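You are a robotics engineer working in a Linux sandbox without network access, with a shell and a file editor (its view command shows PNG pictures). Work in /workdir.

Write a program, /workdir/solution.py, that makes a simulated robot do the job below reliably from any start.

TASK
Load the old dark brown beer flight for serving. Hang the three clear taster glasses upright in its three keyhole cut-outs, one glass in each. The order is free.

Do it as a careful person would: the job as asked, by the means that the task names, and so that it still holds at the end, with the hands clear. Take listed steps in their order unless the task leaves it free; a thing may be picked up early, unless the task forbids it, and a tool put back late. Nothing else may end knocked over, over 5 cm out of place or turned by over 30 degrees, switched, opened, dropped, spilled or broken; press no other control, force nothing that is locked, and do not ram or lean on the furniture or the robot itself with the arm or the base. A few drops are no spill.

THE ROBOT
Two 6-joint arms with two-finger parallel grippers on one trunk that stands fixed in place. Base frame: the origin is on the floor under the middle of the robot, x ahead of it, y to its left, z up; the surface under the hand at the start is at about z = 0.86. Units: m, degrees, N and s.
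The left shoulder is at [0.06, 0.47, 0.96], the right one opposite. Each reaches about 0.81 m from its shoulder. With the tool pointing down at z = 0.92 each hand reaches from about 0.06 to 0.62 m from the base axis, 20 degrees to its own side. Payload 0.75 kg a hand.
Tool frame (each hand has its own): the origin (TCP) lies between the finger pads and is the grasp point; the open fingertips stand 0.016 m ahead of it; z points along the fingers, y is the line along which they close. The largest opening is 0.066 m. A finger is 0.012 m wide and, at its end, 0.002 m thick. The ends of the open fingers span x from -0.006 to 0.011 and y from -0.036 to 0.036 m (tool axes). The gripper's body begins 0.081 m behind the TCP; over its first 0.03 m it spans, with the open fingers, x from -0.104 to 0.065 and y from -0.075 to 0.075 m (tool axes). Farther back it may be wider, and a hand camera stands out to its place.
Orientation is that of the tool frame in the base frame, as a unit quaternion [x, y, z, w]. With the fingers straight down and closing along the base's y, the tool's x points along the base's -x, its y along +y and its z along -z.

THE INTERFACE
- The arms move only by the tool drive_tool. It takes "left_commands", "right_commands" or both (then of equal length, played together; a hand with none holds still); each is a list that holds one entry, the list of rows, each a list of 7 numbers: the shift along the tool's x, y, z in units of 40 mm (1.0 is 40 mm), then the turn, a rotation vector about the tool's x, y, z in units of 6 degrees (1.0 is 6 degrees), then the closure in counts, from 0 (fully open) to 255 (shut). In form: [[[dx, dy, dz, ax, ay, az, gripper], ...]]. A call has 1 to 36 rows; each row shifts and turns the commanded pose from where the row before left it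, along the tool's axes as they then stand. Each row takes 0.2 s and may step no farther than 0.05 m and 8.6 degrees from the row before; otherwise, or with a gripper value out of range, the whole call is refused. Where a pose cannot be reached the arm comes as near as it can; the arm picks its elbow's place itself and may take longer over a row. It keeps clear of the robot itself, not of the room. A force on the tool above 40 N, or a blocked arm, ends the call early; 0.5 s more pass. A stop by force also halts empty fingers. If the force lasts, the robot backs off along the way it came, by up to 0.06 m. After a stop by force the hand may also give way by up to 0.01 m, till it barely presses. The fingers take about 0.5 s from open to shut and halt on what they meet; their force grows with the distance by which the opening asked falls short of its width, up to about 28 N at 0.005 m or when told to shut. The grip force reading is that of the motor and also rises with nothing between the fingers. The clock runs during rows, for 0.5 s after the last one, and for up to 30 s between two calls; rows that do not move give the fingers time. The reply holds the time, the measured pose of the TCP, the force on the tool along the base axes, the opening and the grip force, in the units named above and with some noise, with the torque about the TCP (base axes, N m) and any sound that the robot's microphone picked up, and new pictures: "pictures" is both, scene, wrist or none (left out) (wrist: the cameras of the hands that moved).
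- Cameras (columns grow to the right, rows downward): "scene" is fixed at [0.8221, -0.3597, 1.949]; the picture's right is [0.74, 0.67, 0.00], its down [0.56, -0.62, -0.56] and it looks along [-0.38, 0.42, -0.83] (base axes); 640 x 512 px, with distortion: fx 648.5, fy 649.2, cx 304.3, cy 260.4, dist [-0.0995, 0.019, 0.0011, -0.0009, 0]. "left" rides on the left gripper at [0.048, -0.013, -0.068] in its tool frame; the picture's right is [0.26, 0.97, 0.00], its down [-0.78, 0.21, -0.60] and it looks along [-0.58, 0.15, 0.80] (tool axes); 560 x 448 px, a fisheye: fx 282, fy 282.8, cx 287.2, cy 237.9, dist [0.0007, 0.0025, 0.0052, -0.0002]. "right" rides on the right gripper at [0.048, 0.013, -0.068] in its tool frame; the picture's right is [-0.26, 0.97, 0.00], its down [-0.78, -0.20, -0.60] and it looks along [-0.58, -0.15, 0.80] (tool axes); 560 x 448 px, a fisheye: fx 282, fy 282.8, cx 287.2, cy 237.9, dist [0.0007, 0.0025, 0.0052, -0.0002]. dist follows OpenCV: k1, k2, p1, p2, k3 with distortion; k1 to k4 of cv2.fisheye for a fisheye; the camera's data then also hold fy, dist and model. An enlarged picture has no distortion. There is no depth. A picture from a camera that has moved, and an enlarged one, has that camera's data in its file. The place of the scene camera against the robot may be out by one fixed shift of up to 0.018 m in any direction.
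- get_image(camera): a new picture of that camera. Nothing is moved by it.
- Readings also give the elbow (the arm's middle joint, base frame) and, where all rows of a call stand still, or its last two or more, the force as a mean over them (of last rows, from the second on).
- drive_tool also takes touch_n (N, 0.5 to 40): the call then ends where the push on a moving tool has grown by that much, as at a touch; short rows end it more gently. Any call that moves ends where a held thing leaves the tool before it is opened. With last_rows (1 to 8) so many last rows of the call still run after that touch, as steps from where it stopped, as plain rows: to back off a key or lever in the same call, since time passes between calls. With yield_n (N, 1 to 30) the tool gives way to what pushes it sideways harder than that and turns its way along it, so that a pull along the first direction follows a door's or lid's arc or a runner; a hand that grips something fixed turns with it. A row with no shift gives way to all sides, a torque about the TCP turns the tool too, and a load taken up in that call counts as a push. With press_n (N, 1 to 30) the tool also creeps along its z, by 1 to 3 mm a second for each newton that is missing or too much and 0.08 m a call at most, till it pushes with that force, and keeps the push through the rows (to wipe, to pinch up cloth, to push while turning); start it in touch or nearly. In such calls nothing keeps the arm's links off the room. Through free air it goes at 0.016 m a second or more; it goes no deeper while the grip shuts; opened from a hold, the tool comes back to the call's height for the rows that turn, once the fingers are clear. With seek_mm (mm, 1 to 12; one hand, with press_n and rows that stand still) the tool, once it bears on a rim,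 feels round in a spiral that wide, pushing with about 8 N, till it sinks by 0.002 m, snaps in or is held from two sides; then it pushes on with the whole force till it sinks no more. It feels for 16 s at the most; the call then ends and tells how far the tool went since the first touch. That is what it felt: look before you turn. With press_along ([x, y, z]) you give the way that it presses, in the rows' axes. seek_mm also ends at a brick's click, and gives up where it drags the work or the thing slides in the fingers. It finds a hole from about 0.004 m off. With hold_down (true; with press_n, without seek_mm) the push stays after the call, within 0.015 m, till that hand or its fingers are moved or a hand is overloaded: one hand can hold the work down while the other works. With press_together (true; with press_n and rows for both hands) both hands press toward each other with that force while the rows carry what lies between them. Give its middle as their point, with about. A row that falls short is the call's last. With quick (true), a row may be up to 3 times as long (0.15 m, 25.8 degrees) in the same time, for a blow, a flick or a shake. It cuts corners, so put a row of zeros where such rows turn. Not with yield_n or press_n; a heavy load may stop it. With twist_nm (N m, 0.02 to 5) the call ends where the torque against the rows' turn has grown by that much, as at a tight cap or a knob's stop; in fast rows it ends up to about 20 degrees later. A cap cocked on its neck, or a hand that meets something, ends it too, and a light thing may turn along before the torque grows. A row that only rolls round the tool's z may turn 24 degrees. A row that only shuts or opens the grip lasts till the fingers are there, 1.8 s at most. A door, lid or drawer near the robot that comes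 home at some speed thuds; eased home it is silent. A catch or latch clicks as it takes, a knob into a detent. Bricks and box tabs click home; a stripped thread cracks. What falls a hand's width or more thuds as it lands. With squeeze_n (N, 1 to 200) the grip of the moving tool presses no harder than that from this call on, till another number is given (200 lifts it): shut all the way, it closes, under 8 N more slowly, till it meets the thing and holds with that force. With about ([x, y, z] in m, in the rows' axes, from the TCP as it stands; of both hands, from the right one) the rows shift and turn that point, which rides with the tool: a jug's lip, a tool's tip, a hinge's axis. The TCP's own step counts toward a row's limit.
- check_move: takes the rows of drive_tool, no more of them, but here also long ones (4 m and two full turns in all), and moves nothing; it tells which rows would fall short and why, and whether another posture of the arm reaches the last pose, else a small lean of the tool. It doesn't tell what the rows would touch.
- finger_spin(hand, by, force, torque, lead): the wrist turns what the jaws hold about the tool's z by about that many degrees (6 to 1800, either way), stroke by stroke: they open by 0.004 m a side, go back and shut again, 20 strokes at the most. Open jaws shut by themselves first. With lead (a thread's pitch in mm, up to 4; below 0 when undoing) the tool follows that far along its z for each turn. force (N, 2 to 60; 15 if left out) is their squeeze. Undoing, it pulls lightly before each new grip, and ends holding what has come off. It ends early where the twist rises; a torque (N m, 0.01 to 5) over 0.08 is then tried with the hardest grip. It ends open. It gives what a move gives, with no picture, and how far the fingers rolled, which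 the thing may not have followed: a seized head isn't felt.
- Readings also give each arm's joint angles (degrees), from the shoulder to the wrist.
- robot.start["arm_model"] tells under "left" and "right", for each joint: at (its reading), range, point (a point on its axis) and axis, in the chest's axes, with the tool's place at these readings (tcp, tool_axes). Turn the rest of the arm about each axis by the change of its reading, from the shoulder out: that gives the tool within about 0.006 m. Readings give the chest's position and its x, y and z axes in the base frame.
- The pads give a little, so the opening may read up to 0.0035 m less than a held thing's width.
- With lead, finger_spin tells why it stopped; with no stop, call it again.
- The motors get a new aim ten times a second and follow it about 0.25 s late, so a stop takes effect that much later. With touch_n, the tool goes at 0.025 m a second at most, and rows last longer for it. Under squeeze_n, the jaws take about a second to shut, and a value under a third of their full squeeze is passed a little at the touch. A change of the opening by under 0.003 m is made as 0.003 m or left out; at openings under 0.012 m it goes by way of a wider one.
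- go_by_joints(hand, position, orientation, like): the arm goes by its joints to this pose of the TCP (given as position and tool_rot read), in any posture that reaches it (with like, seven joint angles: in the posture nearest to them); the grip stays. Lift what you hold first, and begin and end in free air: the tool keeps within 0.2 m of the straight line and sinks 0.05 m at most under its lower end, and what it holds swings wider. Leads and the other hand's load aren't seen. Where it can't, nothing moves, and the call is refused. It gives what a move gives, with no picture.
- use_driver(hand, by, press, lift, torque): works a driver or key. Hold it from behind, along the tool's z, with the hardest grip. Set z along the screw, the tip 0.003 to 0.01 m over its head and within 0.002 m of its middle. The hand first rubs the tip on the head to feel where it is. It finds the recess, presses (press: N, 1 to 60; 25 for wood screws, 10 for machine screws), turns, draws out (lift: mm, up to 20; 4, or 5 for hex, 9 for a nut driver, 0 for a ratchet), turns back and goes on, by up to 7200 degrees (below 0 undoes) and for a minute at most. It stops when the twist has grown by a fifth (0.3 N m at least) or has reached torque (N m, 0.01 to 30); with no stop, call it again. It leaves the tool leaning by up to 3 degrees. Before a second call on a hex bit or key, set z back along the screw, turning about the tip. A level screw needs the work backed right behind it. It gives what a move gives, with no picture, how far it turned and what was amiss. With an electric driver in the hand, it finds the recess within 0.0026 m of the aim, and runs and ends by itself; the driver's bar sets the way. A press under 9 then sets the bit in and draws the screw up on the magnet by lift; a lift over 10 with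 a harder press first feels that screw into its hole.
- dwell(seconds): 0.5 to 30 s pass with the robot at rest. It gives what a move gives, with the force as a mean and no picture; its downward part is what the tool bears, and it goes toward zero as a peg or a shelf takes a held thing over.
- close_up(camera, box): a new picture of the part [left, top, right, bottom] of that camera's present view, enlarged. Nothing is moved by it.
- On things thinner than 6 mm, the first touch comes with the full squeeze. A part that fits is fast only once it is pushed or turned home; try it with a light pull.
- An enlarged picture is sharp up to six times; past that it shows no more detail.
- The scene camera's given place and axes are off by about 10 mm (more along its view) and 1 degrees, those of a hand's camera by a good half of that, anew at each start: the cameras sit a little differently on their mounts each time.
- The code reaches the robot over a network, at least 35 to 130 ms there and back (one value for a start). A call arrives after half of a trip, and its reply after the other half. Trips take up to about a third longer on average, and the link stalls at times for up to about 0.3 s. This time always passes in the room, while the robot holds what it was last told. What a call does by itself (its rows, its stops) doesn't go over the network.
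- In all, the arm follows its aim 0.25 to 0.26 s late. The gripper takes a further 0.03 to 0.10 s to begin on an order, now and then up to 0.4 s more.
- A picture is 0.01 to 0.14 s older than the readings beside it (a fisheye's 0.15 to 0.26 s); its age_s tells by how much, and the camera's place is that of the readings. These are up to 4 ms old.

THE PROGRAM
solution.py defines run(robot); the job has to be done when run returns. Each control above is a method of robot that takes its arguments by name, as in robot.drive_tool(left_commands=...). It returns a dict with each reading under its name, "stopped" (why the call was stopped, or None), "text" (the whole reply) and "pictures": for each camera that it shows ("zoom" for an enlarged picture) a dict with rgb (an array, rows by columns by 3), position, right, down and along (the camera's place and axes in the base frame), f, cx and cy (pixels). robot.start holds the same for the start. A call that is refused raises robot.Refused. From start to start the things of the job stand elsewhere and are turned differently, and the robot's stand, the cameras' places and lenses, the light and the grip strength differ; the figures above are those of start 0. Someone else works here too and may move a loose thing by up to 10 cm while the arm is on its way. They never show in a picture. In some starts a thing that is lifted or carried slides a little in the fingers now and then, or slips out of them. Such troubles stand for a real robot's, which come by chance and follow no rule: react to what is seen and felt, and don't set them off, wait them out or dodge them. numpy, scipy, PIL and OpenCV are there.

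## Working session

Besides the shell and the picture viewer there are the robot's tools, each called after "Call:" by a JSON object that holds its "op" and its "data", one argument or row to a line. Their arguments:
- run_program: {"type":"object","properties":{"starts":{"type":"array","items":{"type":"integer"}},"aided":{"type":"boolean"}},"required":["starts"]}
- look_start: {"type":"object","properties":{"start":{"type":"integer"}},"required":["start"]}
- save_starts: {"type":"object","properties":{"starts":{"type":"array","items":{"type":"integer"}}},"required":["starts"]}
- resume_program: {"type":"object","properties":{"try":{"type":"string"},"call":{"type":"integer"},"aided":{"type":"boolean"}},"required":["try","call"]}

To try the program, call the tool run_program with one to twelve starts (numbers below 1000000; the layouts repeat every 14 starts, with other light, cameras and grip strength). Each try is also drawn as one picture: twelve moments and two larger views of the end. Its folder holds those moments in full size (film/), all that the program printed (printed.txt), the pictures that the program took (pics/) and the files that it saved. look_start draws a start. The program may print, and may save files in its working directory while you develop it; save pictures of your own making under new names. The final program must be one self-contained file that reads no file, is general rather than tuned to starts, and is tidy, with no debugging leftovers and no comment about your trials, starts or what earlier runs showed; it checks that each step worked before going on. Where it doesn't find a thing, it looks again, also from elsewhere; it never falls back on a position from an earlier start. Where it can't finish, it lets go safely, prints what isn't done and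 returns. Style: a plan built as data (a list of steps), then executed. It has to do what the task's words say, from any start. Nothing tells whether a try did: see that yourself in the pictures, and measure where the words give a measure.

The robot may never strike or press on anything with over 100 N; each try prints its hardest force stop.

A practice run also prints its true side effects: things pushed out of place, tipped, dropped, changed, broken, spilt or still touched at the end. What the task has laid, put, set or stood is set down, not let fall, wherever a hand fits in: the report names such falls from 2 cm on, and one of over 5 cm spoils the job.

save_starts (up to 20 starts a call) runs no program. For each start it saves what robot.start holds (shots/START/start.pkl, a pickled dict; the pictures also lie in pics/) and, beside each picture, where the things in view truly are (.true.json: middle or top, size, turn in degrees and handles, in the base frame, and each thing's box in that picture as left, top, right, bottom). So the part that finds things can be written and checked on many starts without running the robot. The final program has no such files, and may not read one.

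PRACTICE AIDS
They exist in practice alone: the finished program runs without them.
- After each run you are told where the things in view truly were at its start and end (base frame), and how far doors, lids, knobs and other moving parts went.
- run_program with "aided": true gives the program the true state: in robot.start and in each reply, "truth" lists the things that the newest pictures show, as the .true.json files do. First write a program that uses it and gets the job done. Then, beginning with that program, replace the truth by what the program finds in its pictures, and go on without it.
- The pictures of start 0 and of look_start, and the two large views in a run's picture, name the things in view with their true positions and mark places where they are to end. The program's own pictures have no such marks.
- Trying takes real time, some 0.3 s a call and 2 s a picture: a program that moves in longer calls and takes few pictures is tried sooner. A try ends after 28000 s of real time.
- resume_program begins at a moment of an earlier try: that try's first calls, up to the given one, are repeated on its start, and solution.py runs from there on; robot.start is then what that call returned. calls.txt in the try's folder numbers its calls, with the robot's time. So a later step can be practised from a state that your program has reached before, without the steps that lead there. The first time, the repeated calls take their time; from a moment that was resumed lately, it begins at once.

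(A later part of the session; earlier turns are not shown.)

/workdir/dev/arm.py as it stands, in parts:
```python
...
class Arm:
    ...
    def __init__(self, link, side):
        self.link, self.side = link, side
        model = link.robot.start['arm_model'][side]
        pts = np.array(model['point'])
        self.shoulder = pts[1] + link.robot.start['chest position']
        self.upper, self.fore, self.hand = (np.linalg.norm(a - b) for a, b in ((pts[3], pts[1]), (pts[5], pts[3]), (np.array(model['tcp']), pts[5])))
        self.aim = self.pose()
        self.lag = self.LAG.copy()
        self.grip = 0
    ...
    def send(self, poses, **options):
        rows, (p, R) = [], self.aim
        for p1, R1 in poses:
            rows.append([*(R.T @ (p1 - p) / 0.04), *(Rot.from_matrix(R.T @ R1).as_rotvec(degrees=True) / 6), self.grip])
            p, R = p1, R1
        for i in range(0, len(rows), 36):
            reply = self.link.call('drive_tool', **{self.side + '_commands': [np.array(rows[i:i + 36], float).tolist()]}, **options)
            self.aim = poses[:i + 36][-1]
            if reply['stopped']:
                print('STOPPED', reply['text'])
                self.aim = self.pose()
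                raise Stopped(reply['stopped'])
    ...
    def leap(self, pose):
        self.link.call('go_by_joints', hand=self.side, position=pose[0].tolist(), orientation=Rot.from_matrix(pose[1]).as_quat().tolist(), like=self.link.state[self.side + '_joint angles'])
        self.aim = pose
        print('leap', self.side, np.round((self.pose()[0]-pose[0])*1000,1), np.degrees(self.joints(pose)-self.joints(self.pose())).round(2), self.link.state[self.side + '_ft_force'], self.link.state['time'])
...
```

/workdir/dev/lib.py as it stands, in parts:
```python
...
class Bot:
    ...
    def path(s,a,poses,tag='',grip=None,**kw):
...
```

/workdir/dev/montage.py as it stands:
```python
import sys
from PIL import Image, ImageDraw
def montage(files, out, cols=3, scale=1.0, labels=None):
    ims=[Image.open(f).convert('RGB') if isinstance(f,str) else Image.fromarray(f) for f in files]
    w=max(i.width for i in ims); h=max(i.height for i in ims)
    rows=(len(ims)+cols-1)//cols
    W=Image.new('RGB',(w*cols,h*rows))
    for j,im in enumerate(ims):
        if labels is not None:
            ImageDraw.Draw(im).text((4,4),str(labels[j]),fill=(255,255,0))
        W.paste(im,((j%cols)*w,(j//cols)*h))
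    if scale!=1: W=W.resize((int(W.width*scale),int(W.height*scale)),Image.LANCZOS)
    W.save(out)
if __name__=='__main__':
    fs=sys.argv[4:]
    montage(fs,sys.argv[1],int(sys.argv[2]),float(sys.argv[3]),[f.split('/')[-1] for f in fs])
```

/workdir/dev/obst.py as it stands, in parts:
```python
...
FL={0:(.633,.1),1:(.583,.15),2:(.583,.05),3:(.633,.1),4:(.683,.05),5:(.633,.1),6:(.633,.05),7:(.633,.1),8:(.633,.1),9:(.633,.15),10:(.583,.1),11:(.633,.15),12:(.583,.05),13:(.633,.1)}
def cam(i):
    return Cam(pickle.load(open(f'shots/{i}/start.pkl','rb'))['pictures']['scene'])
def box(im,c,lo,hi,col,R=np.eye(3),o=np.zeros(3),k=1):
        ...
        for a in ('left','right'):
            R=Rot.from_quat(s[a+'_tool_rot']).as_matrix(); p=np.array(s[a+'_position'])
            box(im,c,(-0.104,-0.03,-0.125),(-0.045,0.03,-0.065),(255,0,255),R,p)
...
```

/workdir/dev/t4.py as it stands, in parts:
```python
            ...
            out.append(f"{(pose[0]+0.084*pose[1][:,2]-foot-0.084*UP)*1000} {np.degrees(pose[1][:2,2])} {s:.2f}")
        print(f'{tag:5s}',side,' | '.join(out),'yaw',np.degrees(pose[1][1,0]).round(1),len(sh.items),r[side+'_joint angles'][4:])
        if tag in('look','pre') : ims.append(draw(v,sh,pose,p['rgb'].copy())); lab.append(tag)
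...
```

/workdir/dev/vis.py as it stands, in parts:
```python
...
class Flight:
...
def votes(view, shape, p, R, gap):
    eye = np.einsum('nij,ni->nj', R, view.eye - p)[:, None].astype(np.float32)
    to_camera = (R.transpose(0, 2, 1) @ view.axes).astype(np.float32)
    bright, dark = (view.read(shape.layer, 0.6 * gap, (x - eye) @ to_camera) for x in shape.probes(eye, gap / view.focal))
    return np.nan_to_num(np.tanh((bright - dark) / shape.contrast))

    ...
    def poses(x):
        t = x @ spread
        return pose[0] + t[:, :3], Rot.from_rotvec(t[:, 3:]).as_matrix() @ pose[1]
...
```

```bash
cd /workdir; cp solution.py dev/old_aided.py; cat > dev/main.py <<'E'
"""Hang the three taster glasses in the keyholes of the old dark beer flight.

The scene camera finds the flight and the glasses. From that a list of steps is planned: which arm
takes which glass to which keyhole, and from where. Each glass is gripped from the side under its
rim and lowered into its keyhole, both guided by the hand's camera. A step that fails its check
raises Setback; the hands are then cleared, and the rest is planned from a fresh look.

A pose is a pair (position, rotation matrix) in the base frame.
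"""
import functools
import itertools
from collections import namedtuple

import cv2
import numpy as np
from scipy.spatial.transform import Rotation as Rot

rad = np.radians
UP = np.array([0.0, 0.0, 1.0])
LEVEL = np.eye(3)

BENCH = 0.86
BOARD = BENCH + 0.109       # top of the flight
SEAT = -0.063               # foot of a hung glass, from the top of the flight
GRIP = 0.086                # TCP over the foot of a held glass
ENTRY = 0.078               # the jaws go round the glass lower down, where it is narrower
CARRY = BENCH + 0.225       # TCP height at which a held glass clears the standing ones
REACH = 0.597               # shoulder to wrist, a little short of a straight elbow
SQUEEZE = 20
ROUNDS = 12

Step = namedtuple('Step', 'action arm place heading pitch', defaults=(None,) * 4)
Fit = namedtuple('Fit', 'score p R')


class Setback(Exception):
    """A step did not go as planned."""


# ---------------------------------------------------------------------------------- geometry

def norm(v):
    return np.sqrt((v * v).sum(-1))


def unit(v):
    return v / (norm(v)[..., None] + 1e-9)


def ring(angle):
    return np.stack([np.cos(angle), np.sin(angle), 0 * angle], -1)


def turn(vector):
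    return Rot.from_rotvec(vector).as_matrix()


def between(a, b):
    """The rotation vector that takes direction a to direction b."""
    axis = np.cross(a, b)
    return unit(axis) * np.arctan2(norm(axis), a @ b)


def azimuth(v):
    return np.arctan2(v[..., 1], v[..., 0])


def tool_axes(heading, pitch):
    """Fingers along the heading, pitched down, closing level, with the camera below them."""
    z = np.cos(pitch)[..., None] * ring(heading) - np.sin(pitch)[..., None] * UP
    y = np.broadcast_to(ring(heading + np.pi / 2), z.shape)
    return np.stack([np.cross(y, z), y, z], -1)


def stance(point, heading, pitch, back=0.0, z=None):
    """The tool pose that faces a point from some way back, at its height or at z."""
    p = point - np.asarray(back)[..., None] * ring(heading)
    if z is not None:
        p[..., 2] = z
    return p, tool_axes(heading, pitch)


# ------------------------------------------------------------------------------------ vision

class View:
    """A picture with its camera. In greenness the glass is bright and the old wood dark."""

    def __init__(self, picture, shift):
        self.picture = picture
        self.eye = picture['position'] + shift
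        self.axes = Rot.from_matrix(np.array([picture[k] for k in ('right', 'down', 'along')]).T).as_matrix()
        self.size = np.array(picture['rgb'].shape[1::-1])
        red, green, blue = np.moveaxis(picture['rgb'].astype(np.float32), -1, 0)
        light = (red + green + blue) / 3 + 25
        self.layers = {'green': (green - (red + blue) / 2) / light, 'light': np.log(light)}

    def project(self, q):
        c = self.picture
        k = [float(v) for v in c.get('dist', np.zeros(5))]
        x, y, z = np.moveaxis(q, -1, 0)
        if c.get('model') == 'fisheye':
            r = np.hypot(x, y) + 1e-9
            t = np.arctan2(r, z)
            s = t * t
            gain = t / r * (1 + s * (k[0] + s * (k[1] + s * (k[2] + s * k[3]))))
            x, y = x * gain, y * gain
        else:
            x, y = x / np.maximum(z, 0.01), y / np.maximum(z, 0.01)
            s = x * x + y * y
            gain = 1 + s * (k[0] + s * (k[1] + s * k[4]))
            x, y = (x * gain + 2 * k[2] * x * y + k[3] * (s + 2 * x * x),
                    y * gain + 2 * k[3] * x * y + k[2] * (s + 2 * y * y))
        return x * c['f'] + c['cx'], y * c.get('fy', c['f']) + c['cy']

    def pixels(self, points):
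        return np.stack(self.project((points - self.eye) @ self.axes), -1)

    def score(self, shape, p, R, gap):
        """For each pose, how well the shape's outline parts bright from dark, gap pixels each way."""
        if (shape.layer, gap) not in self.layers:
            self.layers[shape.layer, gap] = cv2.GaussianBlur(self.layers[shape.layer], (0, 0), 0.6 * gap)
        eye = np.einsum('nij,ni->nj', R, self.eye - p)[:, None].astype(np.float32)
        to_camera = (R.transpose(0, 2, 1) @ self.axes).astype(np.float32)
        bright, dark = (cv2.remap(self.layers[shape.layer, gap], *self.project(np.float32(x - eye) @ to_camera),
                                  cv2.INTER_LINEAR, borderValue=np.nan)
                        for x in shape.probes(eye, gap / self.picture['f']))
        return np.nan_to_num(np.tanh((bright - dark) / shape.contrast)).mean(1)

    def doubt(self, p, shift, sway=0.0, slide=0.0, spin=0.0):
        """Standard errors of a pose at p: the camera shifts and sways, the thing slides and spins."""
        rows = [np.r_[np.cross(e, p - self.eye), e] * rad(sway) for e in np.eye(3)]
        own = np.r_[np.hypot(shift, slide), np.hypot(shift, slide), shift, 0, 0, rad(spin)]
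        return np.linalg.qr(np.r_[rows, np.diag(own)])[1]

    def fit(self, shape, p, R, doubt, gaps=(12, 8, 5, 3, 2), scales=(0.4, 0.7, 1, 1, 2)):
        """The best pose near (p, R), by differential evolution from coarse to fine."""
        rng, fits = np.random.default_rng(0), []
        for scale in scales:
            x = rng.normal(size=(2000, len(doubt)))
            for gap in np.repeat(gaps, 5).tolist():
                twist = scale * x @ doubt
                ps, Rs = p + twist[:, :3], turn(twist[:, 3:]) @ R
                score = self.score(shape, ps, Rs, gap)
                order = np.argsort(0.004 * (x * x).sum(1) - score)[:36]
                a, b, c = x[rng.choice(order, size=(3, 280))]
                x = np.r_[x[order], a + 0.6 * (b - c) + 0.002 * gap * rng.normal(size=a.shape)]
            fits.append(Fit(score[order[0]], ps[order[0]], Rs[order[0]]))
        return max(fits, key=lambda fit: fit.score)

    def scan(self, shape, z, step, yaws, count):
        """The most promising places of a shape anywhere on a level plane."""
        grid = np.meshgrid(np.arange(0.18, 0.85, step), np.arange(-0.6, 0.6, step), yaws)
        x, y, yaw = (a.ravel() for a in grid)
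        p = np.c_[x, y, np.full(len(x), z)]
        pixels = self.pixels(p)
        shown = ((pixels > 0) & (pixels < self.size)).all(1)
        p, R = p[shown], turn(yaw[shown, None] * UP)
        gap = max(2, round(0.8 * step * self.picture['f'] / np.percentile(norm(p - self.eye), 20)))
        score = np.concatenate([self.score(shape, p[i:i + 2000], R[i:i + 2000], gap) for i in range(0, len(p), 2000)])
        for _ in range(count):
            best = score.argmax()
            yield p[best], R[best]
            score[norm(p - p[best]) < 0.05] = -1


def across(points, tangent, outward, eye):
    """The direction in which an outline is left, as seen from the eye."""
    normal = unit(np.cross(tangent, points - eye))
    return normal * np.sign((normal * outward).sum(-1, keepdims=True))


class Glass:
    """A tapered glass with its origin at its foot. It shows its rim, its wall and its thick base."""
    layer, contrast = 'green', 0.015
    RADIUS, HEIGHT = 0.033, 0.105
    RIM, RIM_Z, BEAD = 0.0319, 0.1038, 0.002
    WALL, TAPER = 0.019, 0.118
    BASE, BASE_Z = 0.0199, 0.0081

    def probes(self, eye, gap):
        up = np.float32(UP)
        angle = np.linspace(0, 2 * np.pi, 20, endpoint=False, dtype=np.float32)
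        out = ring(azimuth(eye) + angle)
        along = np.cross(up, out)
        rim = self.RIM * out + self.RIM_Z * up
        off_rim = across(rim, along, out, eye)
        graze = np.arccos(np.clip((self.WALL + self.TAPER * eye[..., 2]) / norm(eye[..., :2]), -1, 1))
        height = np.tile(np.linspace(0.015, 0.095, 8, dtype=np.float32), 2)[:, None]
        side = ring(azimuth(eye) + graze * np.repeat(np.float32([-1, 1]), 8))
        wall = (self.WALL + self.TAPER * height) * side + height * up
        off_wall = across(wall, self.TAPER * side + up, side, eye)
        far = np.float32(np.cos(angle) < np.cos(graze))[..., None]
        base = self.BASE * out + self.BASE_Z * far * up
        off_base = across(base, along, out, eye)
        d = gap * norm(eye - 0.05 * up)[..., None]
        return (np.concatenate([rim, rim, wall - d * off_wall, base - d * off_base], 1),
                np.concatenate([rim + (d + self.BEAD) * off_rim, rim - (d + self.BEAD) * off_rim,
                                wall + d * off_wall, base + d * off_base], 1))


class Flight:
    """The board with its origin on top of the middle keyhole and its slots open toward -x."""
    layer, contrast = 'green', 0.03
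    FRONT, BACK, HALF, THICK, FILLET = -0.049, 0.111, 0.150, 0.020, 0.003
    HOLES, HOLE, SLOT, NECK = (0.09, 0.0, -0.09), 0.029, 0.025, -0.017
    BOLTS, HEAD = ((-0.027, -0.133), (-0.025, 0.135), (0.091, 0.133), (0.089, -0.125)), 0.0105

    def __init__(self):
        cuts = [self.HALF] + [y + s * self.SLOT for y in self.HOLES for s in (1, -1)] + [-self.HALF]
        edges = [((self.BACK, -self.HALF), (self.BACK, self.HALF), (1, 0), 12)]
        edges += [((self.FRONT, a), (self.FRONT, b), (-1, 0), 4) for a, b in zip(cuts[::2], cuts[1::2])]
        for s in (1, -1):
            edges += [((self.FRONT, s * self.HALF), (self.BACK, s * self.HALF), (0, s), 10)]
            edges += [((self.FRONT, y + s * self.SLOT), (self.NECK, y + s * self.SLOT), (0, -s), 3) for y in self.HOLES]
        outline = [([*p, 0], [*out, 0]) for a, b, out, n in edges for p in np.linspace(a, b, 2 * n + 1)[1::2]]
        outline += [(self.HOLE * o + (0, y, 0), -o) for y in self.HOLES for o in ring(rad(np.linspace(-100, 100, 8)))]
        heads = [(self.HEAD * o + (*bolt, 0.001), o) for bolt in self.BOLTS for o in ring(np.arange(6) * np.pi / 3)]
        self.outline, self.out = np.float32(outline).transpose(1, 0, 2)
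        self.heads, self.head_out = np.float32(heads).transpose(1, 0, 2)

    def probes(self, eye, gap):
        up = np.float32(UP)
        facing = np.float32(((eye - self.outline) * self.out).sum(-1, keepdims=True) > 0)
        edge = self.outline - self.FILLET * (self.out + up) - facing * (self.THICK - 2 * self.FILLET) * up
        off_edge = across(edge, np.cross(up, self.out), self.out, eye)
        off_head = across(self.heads, np.cross(up, self.head_out), self.head_out, eye)
        d = gap * norm(edge - eye)[..., None]
        e = np.minimum(gap * norm(self.heads - eye)[..., None], 0.004)
        return (np.concatenate([edge + (self.FILLET + d) * off_edge, self.heads - e * off_head], 1),
                np.concatenate([edge + (self.FILLET - d) * off_edge, self.heads + e * off_head], 1))


class Fingers:
    """The outline of the open fingertips in the tool frame."""
    layer, contrast = 'light', 0.5
    CORNERS = np.array([[14.3, 44.8, -10], [9.0, 33.3, 16.5], [-1.1, 32.9, 15.7], [-11.7, 35.7, -15]]) / 1000

    def __init__(self):
        edges = [(s, a * (1, s, 1), b * (1, s, 1), n) for s in (1, -1)
                 for a, b, n in zip(self.CORNERS, self.CORNERS[1:], (8, 5, 8))]
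        outline = [(p, s * unit(a - b)) for s, a, b, n in edges for p in np.linspace(a, b, 2 * n + 1)[1::2]]
        self.outline, self.along = np.float32(outline).transpose(1, 0, 2)

    def probes(self, eye, gap):
        off = gap * np.cross(self.along, self.outline - eye)
        off *= (gap * norm(self.outline - eye) / norm(off))[..., None]
        return self.outline + off, self.outline - off


GLASS, FLIGHT, FINGERS = Glass(), Flight(), Fingers()


# -------------------------------------------------------------------------------------- arms

class Arm:
    """One arm. Its joints trail their command by friction, so paths are sent with that lag added."""

    def __init__(self, job, side):
        self.job, self.side = job, side
        self.inward = -1 if side == 'left' else 1
        model = job.state['arm_model'][side]
        shoulder, elbow, wrist = np.array(model['point'])[1::2]
        self.shoulder = shoulder + job.state['chest position']
        self.upper, self.fore, self.hand = norm(np.array([elbow - shoulder, wrist - elbow, model['tcp'] - wrist]))
        self.aim = None                     # the commanded pose, once it is known
        self.closure = 0
        self.extra_lag = np.zeros((2, 6))
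        self.mount = np.zeros(3)            # true less given place of the camera, in tool axes
        self.load = None                    # foot and axis of the held glass, in the tool frame

    def pose(self):
        state = self.job.state
        return np.array(state[self.side + '_position']), Rot.from_quat(state[self.side + '_tool_rot']).as_matrix()

    def view(self):
        picture = self.job.robot.get_image(camera=self.side)['pictures'][self.side]
        return View(picture, self.pose()[1] @ self.mount)

    def bearing(self, p):
        return azimuth(p - self.shoulder)

    def wrist(self, pose):
        return pose[0] - self.hand * pose[1][..., 2] - self.shoulder

    def joints(self, pose):
        """Bearing and rise of the upper arm, bend of the elbow and the three wrist angles."""
        w = self.wrist(pose)
        bend = np.arccos(np.clip((norm(w) ** 2 - self.upper ** 2 - self.fore ** 2) / (2 * self.upper * self.fore), -1, 1))
        rise = (np.arctan2(w[..., 2], norm(w[..., :2]))
                + np.arctan2(self.fore * np.sin(bend), self.upper + self.fore * np.cos(bend)))
        M = np.swapaxes(tool_axes(azimuth(w), bend - rise), -1, -2) @ pose[1]
        return np.stack([azimuth(w), rise, bend, azimuth(M[..., 2]), np.arccos(np.clip(M[..., 2, 2], -1, 1)),
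                         np.arctan2(M[..., 2, 1], -M[..., 2, 0])], -1)

    def place(self, q):
        fore = tool_axes(q[0], q[2] - q[1])
        R = fore @ Rot.from_euler('ZYZ', q[3:]).as_matrix()
        elbow = self.shoulder + self.upper * tool_axes(q[0], -q[1])[:, 2]
        return elbow + self.fore * fore[:, 2] + self.hand * R[:, 2], R

    def lag(self, q):
        """How far each joint trails when it goes up and when it goes down."""
        lever = self.upper * np.cos(q[1]) + self.fore * np.cos(q[2] - q[1])
        load = 0.3 * (self.load is not None)
        return rad([[0.15, 5.2 * lever + load, 0.1, 0.3, 0.2, 0.2],
                    [-0.15, load - 0.1, -0.85, -0.3, -0.3, -0.2]]) + self.extra_lag

    def send(self, poses, **options):
        for first in range(0, len(poses), 36):
            rows, (p, R) = [], self.aim
            for p1, R1 in poses[first:first + 36]:
                spin = Rot.from_matrix(R.T @ R1).as_rotvec(degrees=True)
                rows.append(np.r_[(p1 - p) @ R / 0.04, spin / 6, self.closure].tolist())
                p, R = p1, R1
            reply = self.job.command('drive_tool', **{self.side + '_commands': [rows]}, **options)
            self.aim = p, R
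            if reply['stopped'] or 'short' in reply['text'] or norm(self.pose()[0] - p) > 0.05:
                self.aim = None
                raise Setback(f"the {self.side} arm stopped: {reply['stopped'] or 'it fell short'}")

    def leap(self, pose):
        """Go by the joints. This also tells what the commanded pose is."""
        self.job.command('go_by_joints', hand=self.side, position=pose[0].tolist(),
                         orientation=Rot.from_matrix(pose[1]).as_quat().tolist(),
                         like=self.job.state[self.side + '_joint angles'])
        self.aim = pose

    def follow(self, path, step):
        """Drive through the joint angles, in rows no longer than step."""
        if self.aim is None:
            self.leap(self.pose())
        here = self.joints(self.pose())
        lag, way, rows = self.joints(self.aim) - here, np.zeros(6), []
        for a, b in zip([here] + path, path):
            (p, R), (p1, R1) = self.place(a), self.place(b)
            count = max(norm(p1 - p) / step, Rot.from_matrix(R.T @ R1).magnitude() / 0.09, abs(b - a).max() / 0.14)
            moving = abs(b - a) > rad(0.03)
            way = np.where(moving, np.sign(b - a), way)
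            before, lag = lag, np.where(moving, np.where(b > a, *self.lag(b)), lag)
            if abs(lag - before).max() > rad(0.4):
                rows.append(a + before + 0.85 * (lag - before))
            rows += list(np.linspace(a, b, int(count) + 2)[1:] + lag)
        self.send([self.place(q) for q in rows + rows[-1:]])
        surprise = rows[-1] - self.joints(self.pose()) - self.lag(path[-1])
        went = np.array([way > 0, way < 0]) & (np.arange(6) < 3)
        self.extra_lag = np.clip(self.extra_lag + 0.7 * went * surprise, -rad(0.7), rad(0.7))

    def move(self, *goals, step=0.025, within=None):
        """Straight lines through the goals; then, if asked, settle to within so much of the last."""
        path, (p, R) = [], self.pose()
        for p1, R1 in goals:
            if norm(self.wrist((p1, R1))) > REACH + 0.006:
                raise Setback(f'the {self.side} arm cannot reach that far')
            start, end = turn(-self.bearing(p) * UP) @ R, turn(-self.bearing(p1) * UP) @ R1
            spin = Rot.from_matrix(start.T @ end).as_rotvec()
            for t in np.linspace(0, 1, int(max(1.1 * norm(p1 - p) / step, norm(spin) / 0.07)) + 2)[1:]:
                point = p + t * (p1 - p)
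                path.append(self.joints((point, turn(self.bearing(point) * UP) @ start @ turn(t * spin))))
            p, R = p1, R1
        self.follow(path, step)
        for _ in range(5 if within else 0):
            q, miss = self.joints(self.pose()), p - self.pose()[0]
            if norm(miss * (1, 1, 0.5)) < within:
                break
            slope = np.array([self.place(q + 1e-4 * e)[0] - self.place(q)[0] for e in np.eye(6)[:3]]) / 1e-4
            change = np.linalg.solve(slope.T, miss)
            change[abs(change) * norm(slope * (1, 1, 0.5)) < 0.55 * within] = 0
            self.follow([q + np.r_[change, 0, 0, 0]], step)

    def carry_to(self, goal):
        """A long move at height. Where the wrist would pass its singularity, the hand dips over it."""
        here = self.pose()
        if self.joints(here)[3] * self.joints(goal)[3] < 0:
            middle = (here[0] + goal[0]) / 2
            self.move(stance(middle, self.bearing(middle), rad(50)))
        self.move(goal)

    def jaws(self, closure):
        if self.aim is None:
            self.leap(self.pose())
        self.closure = closure
        self.send([self.aim] * 4, squeeze_n=SQUEEZE)
        return self.job.state[self.side + '_width']

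    def post(self, distance, inward, pitch, heading=None):
        """A pose high over the bench, given from the shoulder."""
        bearing = self.inward * rad(inward)
        return stance(self.shoulder + distance * ring(bearing), bearing if heading is None else heading,
                      rad(pitch), z=BENCH + 0.24)

    def park(self):
        rest = self.post(0.27, 10, 70)
        if norm(self.pose()[0] - rest[0]) > 0.03:
            self.move(rest, step=0.035)


# ---------------------------------------------------------------------------------- planning

class Planner:
    """Chooses arms, order, headings and pitch so that the hand reaches and touches nothing else."""
    SWINGS = rad(np.arange(-87, 88, 6))
    PITCHES = (30, 25, 20, 15)
    # The hand as balls in the tool frame: centre and radius.
    BALLS = np.array([(x, s * y, z, r) for s in (1, -1) for x, y, z, r in (
        (4, 35, 11, 5), (3, 37, -8, 7), (8, 41, -28, 9), (15, 45, -55, 11), (18, 60, -96, 17),
        (18, 30, -96, 17), (46, 12, -85, 22), (0, 0, -130, 40), (0, 0, -180, 40))]) / 1000

    def __init__(self, job):
        self.job = job
        self.glasses = [tuple(p) for p in job.standing]
        self.holes = [i for i in range(3) if i not in job.filled]
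        self.access = functools.cache(self.access)

    def clearance(self, pose, feet, board):
        balls = pose[0][:, None] + self.BALLS[:, :3] @ pose[1].transpose(0, 2, 1)
        gaps = [np.stack([norm(balls[..., :2] - foot[:2]) - GLASS.RADIUS, balls[..., 2] - foot[2] - GLASS.HEIGHT], -1)
                for foot in feet]
        if board:
            x, y, z = np.moveaxis((balls - self.job.flight[0]) @ self.job.flight[1], -1, 0)
            gaps.append(np.stack([np.maximum(FLIGHT.FRONT - x, x - FLIGHT.BACK), abs(y) - FLIGHT.HALF, z - 0.004], -1))
        distances = [norm(np.maximum(gap, 0)) - self.BALLS[:, 3] for gap in gaps]
        return np.min(distances, (0, 2)) if gaps else np.ones(len(balls))

    def access(self, arm, pitch, foot, feet):
        """Cost and heading of the best way to a glass at foot, with other glasses at feet."""
        foot, pitch, job = np.array(foot), rad(pitch), self.job
        heading = arm.bearing(foot) + self.SWINGS
        hung = foot[2] > BENCH + 0.02
        grip = foot + (GRIP if hung else ENTRY) * UP
        if hung:
            low = [stance(grip, heading, pitch, back) for back in (0, 0.02, 0.04)]
            high = [stance(grip, heading, pitch, z=BOARD + GRIP + 0.012),
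                    stance(grip - 0.12 * job.flight[1][:, 0], heading, pitch, z=CARRY)]
        else:
            gate = job.gate(foot, heading)
            low = [stance(grip, heading, pitch, t * gate) for t in np.linspace(0, 1, 5)]
            high = [stance(grip, heading, pitch, gate, z) for z in (BENCH + 0.15, CARRY)]
        clear = np.min([self.clearance(pose, np.array(feet), not hung) for pose in low], 0)
        stretch = np.array([norm(arm.wrist(pose)) for pose in low + high])
        q = np.degrees([arm.joints(pose) for pose in low + high])
        crook = q[..., 4].min(0)
        deep = 0 if hung else np.clip(job.depth(foot) / 0.1 + 0.8, 0, 1.5)
        cost = ((np.maximum(0.04 - clear, 0) / 0.01) ** 2 + (np.maximum(stretch.max(0) - 0.57, 0) / 0.013) ** 2
                + (np.maximum(22 - crook, 0) / 4) ** 2 + (self.SWINGS / rad(25)) ** 2 + 0.3 * (self.SWINGS * arm.inward > 0)
                + deep * ((heading - azimuth(job.flight[1][:, 0])) / rad(12)) ** 2)
        able = ((clear > 0.002) & (stretch.max(0) < REACH) & (stretch.min(0) > 0.15) & (crook > 11)
                & (q[..., 4].max(0) < 100) & (abs(q[..., [3, 5]]).max((0, 2)) < 160) & (np.ptp(q[..., 3], axis=0) < 170))
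        cost = np.where(able, cost, np.inf)
        return cost.min(), heading[cost.argmin()]

    def transfer(self, source, target, feet, hole=None):
        """The cheapest way for one arm to take a glass to a keyhole or to a place on the bench."""
        options = []
        for arm, pitch in itertools.product(self.job.arms, self.PITCHES):
            (first, take), (second, give) = (self.access(arm, pitch, foot, feet) for foot in (source, target))
            end = Step('stand', arm, np.array(target)) if hole is None else Step('hang', arm, hole)
            options.append((first + second + (30 - pitch) / 3,
                            [Step('fetch', arm, np.array(source), take, rad(pitch)),
                             end._replace(heading=give, pitch=rad(pitch)), Step('park', arm)]))
        return min(options, key=lambda option: option[0])

    def free_spots(self, feet):
        p, R = self.job.flight
        spots = [p + R @ (x, y, BENCH - BOARD) for x in (-0.15, -0.2) for y in np.arange(-0.24, 0.19, 0.06)]
        return [tuple(spot) for spot in spots if all(norm(spot - foot) > 0.11 for foot in feet)]

    def deliver(self, glass, hole, feet):
        """One glass into one keyhole: at one go, or else by way of a free spot on the bench."""
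        seat = tuple(self.job.seat(hole))
        options = [self.transfer(glass, seat, feet, hole)]
        for spot in self.free_spots(feet) if options[0][0] > 25 else []:
            (first, bring), (second, hang) = self.transfer(glass, spot, feet), self.transfer(spot, seat, feet, hole)
            options.append((first + second + 25, bring + hang))
        return min(options, key=lambda option: option[0])

    def plan(self):
        """The steps for as many glasses as can be hung."""
        for count in range(min(len(self.glasses), len(self.holes)), 0, -1):
            options = []
            for glasses, holes in itertools.product(*(itertools.permutations(x, count) for x in (self.glasses, self.holes))):
                feet = set(self.glasses) | {tuple(self.job.seat(hole)) for hole in self.job.filled}
                total, steps = 0, []
                for glass, hole in zip(glasses, holes):
                    feet.remove(glass)
                    cost, more = self.deliver(glass, hole, tuple(sorted(feet)))
                    total, steps = total + cost, steps + [Step('confirm')] + more
                    feet.add(tuple(self.job.seat(hole)))
                options.append((total, steps[1:]))
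            total, steps = min(options, key=lambda option: option[0])
            if total < np.inf:
                return steps
        raise Setback('no glass was found that an arm can bring to a free keyhole')


# --------------------------------------------------------------------------------------- job

class Job:
    def __init__(self, robot):
        self.robot, self.state = robot, robot.start
        self.arms = [Arm(self, side) for side in ('left', 'right')]
        self.scene_shift = None     # true less given place of the scene camera
        self.flight = None
        self.standing = []          # feet of the glasses on the bench
        self.filled = set()

    def command(self, control, **arguments):
        try:
            self.state = getattr(self.robot, control)(**arguments)
        except self.robot.Refused as refusal:
            raise Setback(f'{control} was refused: {refusal}')
        return self.state

    def seat(self, hole, flight=None, z=SEAT):
        p, R = flight or self.flight
        return p + R @ (0, FLIGHT.HOLES[hole], z)

    def depth(self, p):
        """How far a point lies behind the flight's front edge."""
        return (p - self.flight[0]) @ self.flight[1][:, 0] - FLIGHT.FRONT

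    def gate(self, foot, heading):
        """How far before a glass the hand comes down. Among the things at the back it stays low."""
        slope = np.maximum(ring(heading) @ self.flight[1][:, 0], 0.5)
        return np.maximum(0.075, (self.depth(foot) + 0.14) / slope)

    def note_flight(self, fit):
        self.flight = np.r_[fit.p[:2], BOARD], turn(azimuth(fit.R[:, 0]) * UP)

    # Looking

    def scene(self, round_point=None, view=None):
        """A scene picture, or a close-up round a point of the given one."""
        shift = np.zeros(3) if self.scene_shift is None else self.scene_shift
        if round_point is None:
            return View(self.robot.get_image(camera='scene')['pictures']['scene'], shift)
        half = np.array([1.25, 1]) * 0.09 * view.picture['f'] / norm(round_point - view.eye)
        middle = np.clip(view.pixels(round_point), half, view.size - half)
        box = np.r_[middle - half, middle + half].round().astype(int).tolist()
        return View(self.robot.close_up(camera='scene', box=box)['pictures']['zoom'], shift)

    def views(self):
        """The scene picture first, then pictures from the hands at other places."""
        yield self.scene()
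        for arm in self.arms:
            for post in ((0.34, 30, 70), (0.42, 65, 70)):
                arm.move(arm.post(*post, heading=0.0))
                view = arm.view()
                arm.park()
                yield view

    def find_flight(self, view):
        fits = [view.fit(FLIGHT, p, R, view.doubt(p, 0.01, 0.7, 0.006, 4), (4, 3, 2), (1,))
                for p, R in view.scan(FLIGHT, BOARD, 0.012, rad(np.arange(-40, 41, 10)), 3)]
        best = max(fits, key=lambda fit: fit.score)
        return best if best.score > 0.5 else None

    def find_glasses(self, view, found):
        """Add the standing glasses of this view to those already found."""
        for p, R in view.scan(GLASS, BENCH, 0.005, [0.0], 8):
            taken = found + [self.seat(hole) for hole in self.filled]
            if len(taken) >= 3 or any(norm((p - foot)[:2]) < 0.065 for foot in taken):
                continue
            close = view if view.picture.get('model') == 'fisheye' else self.scene(p + 0.05 * UP, view)
            fit = close.fit(GLASS, p, R, close.doubt(p, 0.008, 0.5), (8, 5, 3), (1, 1))
            if fit.score > 0.42:
                ray = fit.p - close.eye
                found.append(close.eye + ray * (BENCH - close.eye[2]) / ray[2])

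    def survey(self):
        """Find the flight and the glasses that are still to be hung."""
        flight, found = None, []
        for view in self.views():
            flight = flight or self.find_flight(view)
            if flight:
                self.note_flight(flight)
            self.find_glasses(view, found)
            if flight and len(found) + len(self.filled) >= 3:
                break
        if not flight:
            raise Setback('the old flight was not found')
        self.standing = found

    def calibrate(self):
        """Place each hand's camera by its fingertips, and the scene camera by the hands' view of the flight."""
        for arm in self.arms:
            arm.leap(arm.post(0.27, 10, 70))
        rough, seen = self.find_flight(self.scene()), []
        for arm in self.arms:
            for post in ((0.41, 58, 88), (0.47, 55, 88), (0.45, 70, 80)):
                arm.move(arm.post(*post, heading=rad(10) * arm.inward), step=0.035)
                p, R = arm.pose()
                tips = arm.view().fit(FINGERS, p, R, 0.005 * np.eye(6)[:3], (10, 6, 3, 2, 1.5))
                if tips.score > 0.65:
                    arm.mount = arm.mount + (p - tips.p) @ R
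                    break
            else:
                raise Setback(f'the {arm.side} camera does not show its fingertips')
            if rough:
                view = arm.view()
                seen.append(view.fit(FLIGHT, rough.p, rough.R, view.doubt(rough.p, 0.008, 1.5, 0.02, 1.5)))
            arm.park()
        seen = [np.r_[fit.p[:2], BOARD] - rough.p for fit in seen if fit.score > 0.35]
        self.scene_shift = np.mean(seen, 0) if seen else np.zeros(3)

    def see_glass(self, arm, foot, slide, limit):
        view = arm.view()
        fit = view.fit(GLASS, foot, LEVEL, view.doubt(foot, 0.004, 2.5, slide))
        if fit.score < 0.36 or norm((fit.p - foot)[:2]) > limit or fit.R[2, 2] < np.cos(rad(12)):
            raise Setback('the glass is not where it was')
        return fit

    def see_load(self, arm):
        """Measure how the glass lies in the fingers. Returns the picture."""
        view, (p, R) = arm.view(), arm.pose()
        foot, axis = p + R @ arm.load[0], R @ arm.load[1]
        doubt = np.r_[[np.r_[np.cross(e, foot - p), e] * rad(s) for e, s in zip(R.T, (2, 5, 2))], 0.003 * np.eye(6)[:3]]
        fit = view.fit(GLASS, foot, turn(between(UP, axis)), doubt, scales=(0.4, 0.7, 1, 2, 3))
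        if self.state[arm.side + '_width'] < 0.04 or fit.score < 0.3:
            raise Setback('the glass is no longer seen in the fingers')
        seen = np.array([fit.p - p, fit.R[:, 2]]) @ R
        same = norm(seen[0] - arm.load[0]) < 0.004 and norm(seen[1] - arm.load[1]) < 0.06
        arm.load = (seen + arm.load) / 2 if same else seen
        return view

    def see_flight(self, view, flight, slide, need):
        fit = view.fit(FLIGHT, *flight, view.doubt(flight[0], slide / 2, 120 * slide, slide, 60 * slide))
        if fit.score < need or norm(fit.p - flight[0]) > 0.04:
            raise Setback('the flight is not where it was')
        return fit.p, fit.R

    # Steps

    def confirm(self, step):
        before = [self.flight[0]] + self.standing
        self.survey()
        after = [self.flight[0]] + self.standing
        if len(before) != len(after) or any(min(norm(p - np.array(before))) > 0.025 for p in after):
            raise Setback('something has been moved')

    def park(self, step):
        step.arm.park()

    def fetch(self, step):
        _, arm, foot, heading, pitch = step
        gate = self.gate(foot, heading)
        arm.move(stance(foot, heading, rad(58), gate, BENCH + 0.2))
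        fit = self.see_glass(arm, foot, 0.012, 0.04)
        stages = [(gate, 0.15, rad(45)), (gate, 0.105, pitch), (gate - 0.01, ENTRY, pitch)]
        stages += [(back, ENTRY, pitch) for back in (0.11, 0.065, 0.03) if back < gate - 0.025]
        for back, height, lean in stages:
            arm.move(stance(fit.p + height * fit.R[:, 2], heading, lean, back), step=0.012,
                     within=0.001 if back < 0.04 else 0.004)
            fit = self.see_glass(arm, fit.p, 0.002, 0.025)
        arm.move(stance(fit.p + ENTRY * fit.R[:, 2], heading, pitch, 0.004), step=0.006)
        for tries in range(4):
            fit = self.see_glass(arm, fit.p, 0.0, 0.015)
            grip = stance(fit.p + GRIP * fit.R[:, 2], heading, pitch, -0.002)
            if norm((grip[0] - arm.pose()[0]) * (1, 1, 0.6)) < 0.002 or tries == 3:
                break
            arm.move(grip, step=0.005, within=0.001)
        if not 0.05 < arm.jaws(255) < 0.0655:
            raise Setback('the fingers did not close on the glass')
        p, R = arm.pose()
        arm.load, arm.origin = np.array([fit.p - p, fit.R[:, 2]]) @ R, fit.p
        self.standing = [other for other in self.standing if norm(other - foot) > 0.04]
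        self.see_load(arm)
        arm.move(stance(p + 0.02 * UP, heading, pitch), stance(p + 0.02 * UP, heading, pitch, gate - 0.075), step=0.008)
        self.see_load(arm)
        arm.move(stance(p, heading, pitch, gate, CARRY), step=0.015)
        self.see_load(arm)

    def holding(self, step, foot, axis=UP):
        """The tool pose that has the held glass upright with its foot at this point."""
        arm = step.arm
        for flatter in rad(np.arange(0, 7, 0.5)):
            R = tool_axes(step.heading, step.pitch)
            R = turn(between(R @ arm.load[1], axis)) @ R @ turn([0, -flatter, 0])
            pose = foot - R @ arm.load[0], R
            if norm(arm.wrist(pose)) < REACH:
                break
        return pose

    def hang(self, step):
        arm, hole, flight = step.arm, step.place, self.flight

        def over(back, z):
            return self.holding(step, self.seat(hole, flight, z) - back * flight[1][:, 0], flight[1][:, 2])

        def foot():
            p, R = arm.pose()
            return (p + R @ arm.load[0] - self.seat(hole, flight)) @ flight[1]

        def look():
            view = self.see_load(arm)
            if norm(between(tool_axes(step.heading, step.pitch) @ arm.load[1], UP)) > rad(15):
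                raise Setback('the glass has swung in the fingers')
            return view

        arm.carry_to(over(0.14, CARRY - GRIP - BOARD))
        flight = self.see_flight(look(), flight, 0.012, 0.28)
        arm.move(over(0.085, 0.016), step=0.012, within=0.004)
        flight = self.see_flight(look(), flight, 0.003, 0.22)
        arm.move(over(0.02, 0.013), step=0.01)
        for _ in range(3):
            arm.move(over(0, 0.008), step=0.006, within=0.001)
            look()
            if norm(foot()[:2]) < 0.003:
                break
        arm.move(over(0, -0.03), step=0.006, within=0.0015)
        look()
        for press in (0.001, 0.003, 0.005):
            arm.move(over(0, SEAT - press), step=0.004)
            look()
            if foot()[2] < 0.003:
                break
        if foot()[2] > 0.012 or norm(foot()[:2]) > 0.012:
            raise Setback('the glass did not go down into its keyhole')
        self.let_go(arm)
        arm.move(stance(self.seat(hole), step.heading, rad(52), 0.17, CARRY), step=0.02)
        view = arm.view()
        flight = self.see_flight(view, flight, 0.006, 0.3)
        seat = self.seat(hole, flight)
        fit = view.fit(GLASS, seat, flight[1], np.diag([0.003, 0.003, 0.003, 0.04, 0.04, 0]))
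        if fit.score < 0.3 or norm(fit.p - seat) > 0.015:
            raise Setback('the glass is not seen in its keyhole')
        self.filled.add(hole)

    def stand(self, step):
        arm = step.arm
        spot = np.r_[step.place[:2], arm.origin[2]]
        arm.carry_to(self.holding(step, spot + (CARRY - GRIP - BENCH) * UP))
        for height in (0.06, 0.015, -0.004):
            self.see_load(arm)
            arm.move(self.holding(step, spot + height * UP), step=0.012 if height > 0 else 0.004)
        self.let_go(arm)
        self.standing.append(step.place)

    def let_go(self, arm):
        """Open, draw the fingers out from under the rim, and rise."""
        arm.jaws(0)
        arm.load = None
        p, R = arm.pose()
        back = -ring(azimuth(R[:, 2]))
        arm.move((p + 0.015 * back + 0.001 * UP, R), (p + 0.04 * back + 0.004 * UP, R), step=0.005)
        self.rise(arm)

    def rise(self, arm):
        p, R = arm.pose()
        heading = azimuth(R[:, 2])
        out = p - (self.gate(p, heading) - 0.075) * ring(heading)
        top = np.r_[(out - 0.03 * ring(heading))[:2], CARRY]
        if p[2] < BOARD:
            arm.move((out, R), (top, R), step=0.015)
        elif p[2] < CARRY - 0.02:
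            arm.move((np.r_[(p - 0.06 * ring(heading))[:2], CARRY], R), step=0.015)

    def clear_hands(self):
        """After a setback: stand a held glass on the bench, and take both arms out of the way."""
        for arm in self.arms:
            if arm.load is not None and self.state[arm.side + '_width'] > 0.04:
                p, R = arm.pose()
                arm.move((np.r_[p[:2], max(p[2], BOARD + GRIP + 0.012)], R), step=0.01)
                self.rise(arm)
                planner, feet = Planner(self), tuple(map(tuple, self.standing))
                options = [(*planner.access(arm, 30, spot, feet), spot) for spot in planner.free_spots(feet)]
                _, heading, spot = min(options)
                self.stand(Step('stand', arm, np.array(spot), heading, rad(30)))
            elif arm.closure:
                self.let_go(arm)
            elif self.flight:
                self.rise(arm)
            arm.park()


def run(robot):
    job = Job(robot)
    for _ in range(ROUNDS):
        try:
            if job.scene_shift is None:
                job.calibrate()
            job.clear_hands()
            if len(job.filled) == 3:
                print('Done: a glass hangs in each of the three keyholes.')
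                return
            job.survey()
            for step in Planner(job).plan():
                getattr(job, step.action)(step)
        except Setback as setback:
            print(f'Looking again, because {setback}.')
    print(f'Not done: {3 - len(job.filled)} of the three keyholes got no glass.')
E
cat > dev/wrap.py <<'E'
import sys,pickle,time,traceback; sys.path.insert(0,'/workdir/dev')
import numpy as np, cv2
import main as M
np.set_printoptions(precision=1,suppress=True,linewidth=220)
KNOWN=('stopped','text','time','chest position','chest axes','truth','pictures','taken','stops so far')
class Proxy:
    def __init__(s,r): s.r=r; s.start=r.start; s.Refused=r.Refused; s.n=0; s.things={}; s.truth=r.start.get('truth',[]); s.state=r.start; s.fits=[]; s.glasses=None
    def __getattr__(s,name):
        def f(**kw):
            r=getattr(s.r,name)(**kw); s.n+=1
            if 'left_position' in r: s.state=r
            if 'truth' in r: s.truth=r['truth']
            if name!='close_up':
                for line in r['text'].split('\n'):
                    k=line.split(':')[0]
                    if line and k not in KNOWN and not k.startswith(('left_','right_','left joints','right joints','picture')): print(f'  #{s.n} LINE',line[:300])
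            return r
        return f
def run(robot):
    P=Proxy(robot); fit0=M.View.fit
    def fit(v,shape,p,R,doubt,*a,**k):
        f=fit0(v,shape,p,R,doubt,*a,**k); who=sys._getframe(1).f_code.co_name; up=sys._getframe(2).f_code.co_name
        name=type(shape).__name__; out=f"  #{P.n} t={P.state['time']} {up}/{who} {name} s={f.score:.2f} d={(f.p-p)*1000} tilt={np.degrees(f.R[:2,2])}"
        if name=='Glass':
            T=[t for t in P.truth if 'glass' in t['name']]
            if T:
                c=f.p+0.0525*f.R[:,2]; t=min(T,key=lambda t:np.linalg.norm(t['centre']-c))
                out+=f" E={(c-t['centre'])*1000} true={t['centre']} {t['tilt']}"
        if name=='Flight':
            for t in P.truth:
                if t['name']=='old beer flight':
                    Rt=M.turn(np.radians(t['yaw']+90)*M.UP); out+=f" E={(f.p-np.r_[t['centre'][:2],0.969]+Rt@[0.031,0,0])*1000} true={t['centre'][:2]} {t['yaw']}"
        if not (who in('find_flight','<listcomp>') and f.score<0.48): print(out)
        P.fits.append(dict(n=P.n,who=who,up=up,shape=name,picture=v.picture,eye=v.eye,p=p,R=R,doubt=doubt,args=(a,k),fit=tuple(f),truth=P.truth,state={k:x for k,x in P.state.items() if k not in('pictures','text','truth','arm_model')}))
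        return f
    M.View.fit=fit
    move0=M.Arm.move
    def move(A,*g,**k):
        n=P.n; move0(A,*g,**k)
        if k.get('within') or k.get('step',1)<0.007: print(f"     move {A.side} calls={P.n-n} miss={(A.pose()[0]-g[-1][0])*1000} w={P.state[A.side+'_width']} J={P.state[A.side+'_joint angles'][4:]} F={P.state[A.side+'_ft_force']}")
    M.Arm.move=move
    plan0=M.Planner.plan
    def plan(pl):
        t=time.time(); steps=plan0(pl)
        print('PLAN',f'{time.time()-t:.1f}s',np.round(pl.job.flight[0]*1000),'shift',pl.job.scene_shift*1000,'mounts',[a.mount*1000 for a in pl.job.arms])
        for s in steps:
            if s.heading is not None: print('    ',s.action,s.arm.side,np.round(np.array(s.place)*1000) if s.action!='hang' else s.place,round(np.degrees(s.heading)),round(np.degrees(s.pitch)))
        return steps
    M.Planner.plan=plan
    for name in ('fetch','hang','stand'):
        def wrap(f,name):
            def g(job,step): print('STEP',name,step.arm.side,f'#{P.n}'); return f(job,step)
            return g
        setattr(M.Job,name,wrap(getattr(M.Job,name),name))
    try: M.run(P)
    finally: pickle.dump(P.fits,open('fits.pkl','wb'))
E
cat > solution.py <<'E'
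import sys; sys.path.insert(0,'/workdir/dev')
from wrap import run
E
cat > dev/tplan.py <<'E'
import sys,pickle,time; sys.path.insert(0,'dev')
from main import *
from obst import FL
import json
np.set_printoptions(precision=3,suppress=True)
class R: pass
for i in range(14):
    r=R(); r.start=pickle.load(open(f'shots/{i}/start.pkl','rb')); job=Job(r)
    T=json.load(open(f'shots/{i}/pics/000_scene.true.json'))['things']
    job.flight=(np.r_[FL[i][0]-0.031,FL[i][1],BOARD],LEVEL); job.standing=[np.r_[t['centre'][:2],BENCH] for t in T if 'glass' in t['name']]
    t=time.time(); pl=Planner(job); steps=pl.plan()
    print(i,f'{time.time()-t:.1f}s',' | '.join(f"{s.action} {s.arm.side[0]} {s.place[:2] if s.action!='hang' else s.place} h{np.degrees(s.heading):.0f} sw{np.degrees(s.heading-s.arm.bearing(s.place if s.action!='hang' else job.seat(s.place))):.0f} p{np.degrees(s.pitch):.0f}" for s in steps if s.heading is not None))
v=View(r.start['pictures']['right'],np.zeros(3)); p,Rm=job.arms[1].pose(); f=v.fit(FINGERS,p,Rm,0.005*np.eye(6)[:3],(10,6,3,2,1.5)); print(f.score,(f.p-p)*1000)
E
python3 dev/tplan.py
```

```text
0 0.7s fetch l [0.394 0.067] h-35 sw15 p30 | hang l 2 h-25 sw15 p30 | fetch l [ 0.457 -0.13 ] h-42 sw15 p30 | hang l 1 h-61 sw-27 p30 | fetch l [0.443 0.336] h-4 sw15 p30 | hang l 0 h-60 sw-33 p30
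1 0.7s fetch l [0.35  0.194] h-35 sw9 p30 | hang l 2 h-25 sw15 p30 | fetch l [ 0.414 -0.008] h-32 sw21 p30 | hang l 1 h-60 sw-27 p30 | fetch l [ 0.406 -0.144] h-40 sw21 p30 | hang l 0 h-58 sw-33 p30
2 0.7s fetch l [0.418 0.3  ] h-16 sw9 p30 | hang l 1 h-25 sw15 p30 | fetch l [0.284 0.005] h-49 sw15 p30 | hang l 0 h-61 sw-27 p30 | fetch r [ 0.403 -0.218] h21 sw-15 p30 | hang r 2 h62 sw21 p30
3 1.3s fetch r [ 0.424 -0.195] h22 sw-15 p25 | hang r 2 h27 sw-15 p25 | fetch l [0.447 0.275] h-12 sw15 p30 | hang l 1 h-61 sw-27 p30 | fetch l [ 0.346 -0.038] h-40 sw21 p30 | hang l 0 h-60 sw-33 p30
4 2.0s fetch l [0.482 0.034] h-31 sw15 p25 | hang l 1 h-20 sw15 p25 | fetch l [ 0.424 -0.151] h-45 sw15 p30 | hang l 0 h-56 sw-27 p30 | fetch r [ 0.673 -0.205] h2 sw-21 p25 | hang r 2 h51 sw15 p25
5 0.7s fetch r [ 0.416 -0.205] h28 sw-9 p25 | hang r 2 h27 sw-15 p25 | fetch l [0.508 0.336] h-2 sw15 p30 | hang l 1 h-61 sw-27 p30 | fetch l [0.415 0.034] h-30 sw21 p30 | hang l 0 h-60 sw-33 p30
6 0.6s fetch l [0.353 0.251] h-22 sw15 p30 | hang l 1 h-23 sw15 p30 | fetch r [ 0.425 -0.202] h21 sw-15 p30 | hang r 2 h59 sw21 p30 | fetch l [ 0.405 -0.016] h-34 sw21 p30 | hang l 0 h-58 sw-27 p30
7 2.2s fetch l [0.44 0.32] h-7 sw15 p30 | hang l 1 h-19 sw15 p30 | fetch l [ 0.405 -0.122] h-39 sw21 p30 | hang l 0 h-60 sw-33 p30 | fetch r [ 0.526 -0.172] h12 sw-21 p25 | hang r 2 h57 sw15 p25
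8 0.7s fetch l [0.364 0.184] h-28 sw15 p30 | hang l 2 h-25 sw15 p30 | fetch l [0.338 0.076] h-40 sw15 p30 | hang l 1 h-61 sw-27 p30 | fetch l [ 0.382 -0.083] h-39 sw21 p30 | hang l 0 h-60 sw-33 p30
9 0.7s fetch l [0.393 0.137] h-30 sw15 p30 | hang l 2 h-22 sw15 p30 | fetch l [0.421 0.355] h-9 sw9 p30 | hang l 1 h-58 sw-27 p30 | fetch l [ 0.484 -0.03 ] h-29 sw21 p30 | hang l 0 h-56 sw-33 p30
10 1.4s fetch l [0.353 0.19 ] h-29 sw15 p30 | hang l 1 h-16 sw21 p30 | fetch r [ 0.491 -0.174] h7 sw-27 p30 | hang r 2 h65 sw21 p30 | fetch l [ 0.42  -0.011] h-32 sw21 p30 | hang l 0 h-57 sw-27 p30
11 2.4s fetch r [ 0.588 -0.054] h17 sw-21 p15 | hang r 2 h29 sw-15 p15 | fetch l [0.354 0.069] h-39 sw15 p30 | hang l 1 h-58 sw-27 p30 | fetch l [0.536 0.385] h5 sw15 p30 | hang l 0 h-56 sw-33 p30
12 0.7s fetch l [0.441 0.289] h-10 sw15 p30 | hang l 1 h-25 sw15 p30 | fetch l [0.305 0.064] h-44 sw15 p30 | hang l 0 h-61 sw-27 p30 | fetch r [ 0.344 -0.17 ] h32 sw-15 p30 | hang r 2 h62 sw21 p30
13 1.4s fetch l [0.325 0.212] h-35 sw9 p30 | hang l 1 h-19 sw15 p30 | fetch l [ 0.333 -0.087] h-43 sw21 p30 | hang l 0 h-60 sw-33 p30 | fetch r [ 0.505 -0.168] h13 sw-21 p25 | hang r 2 h57 sw15 p25
0.93614715 [-1.904 -7.247 -1.21 ]
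```

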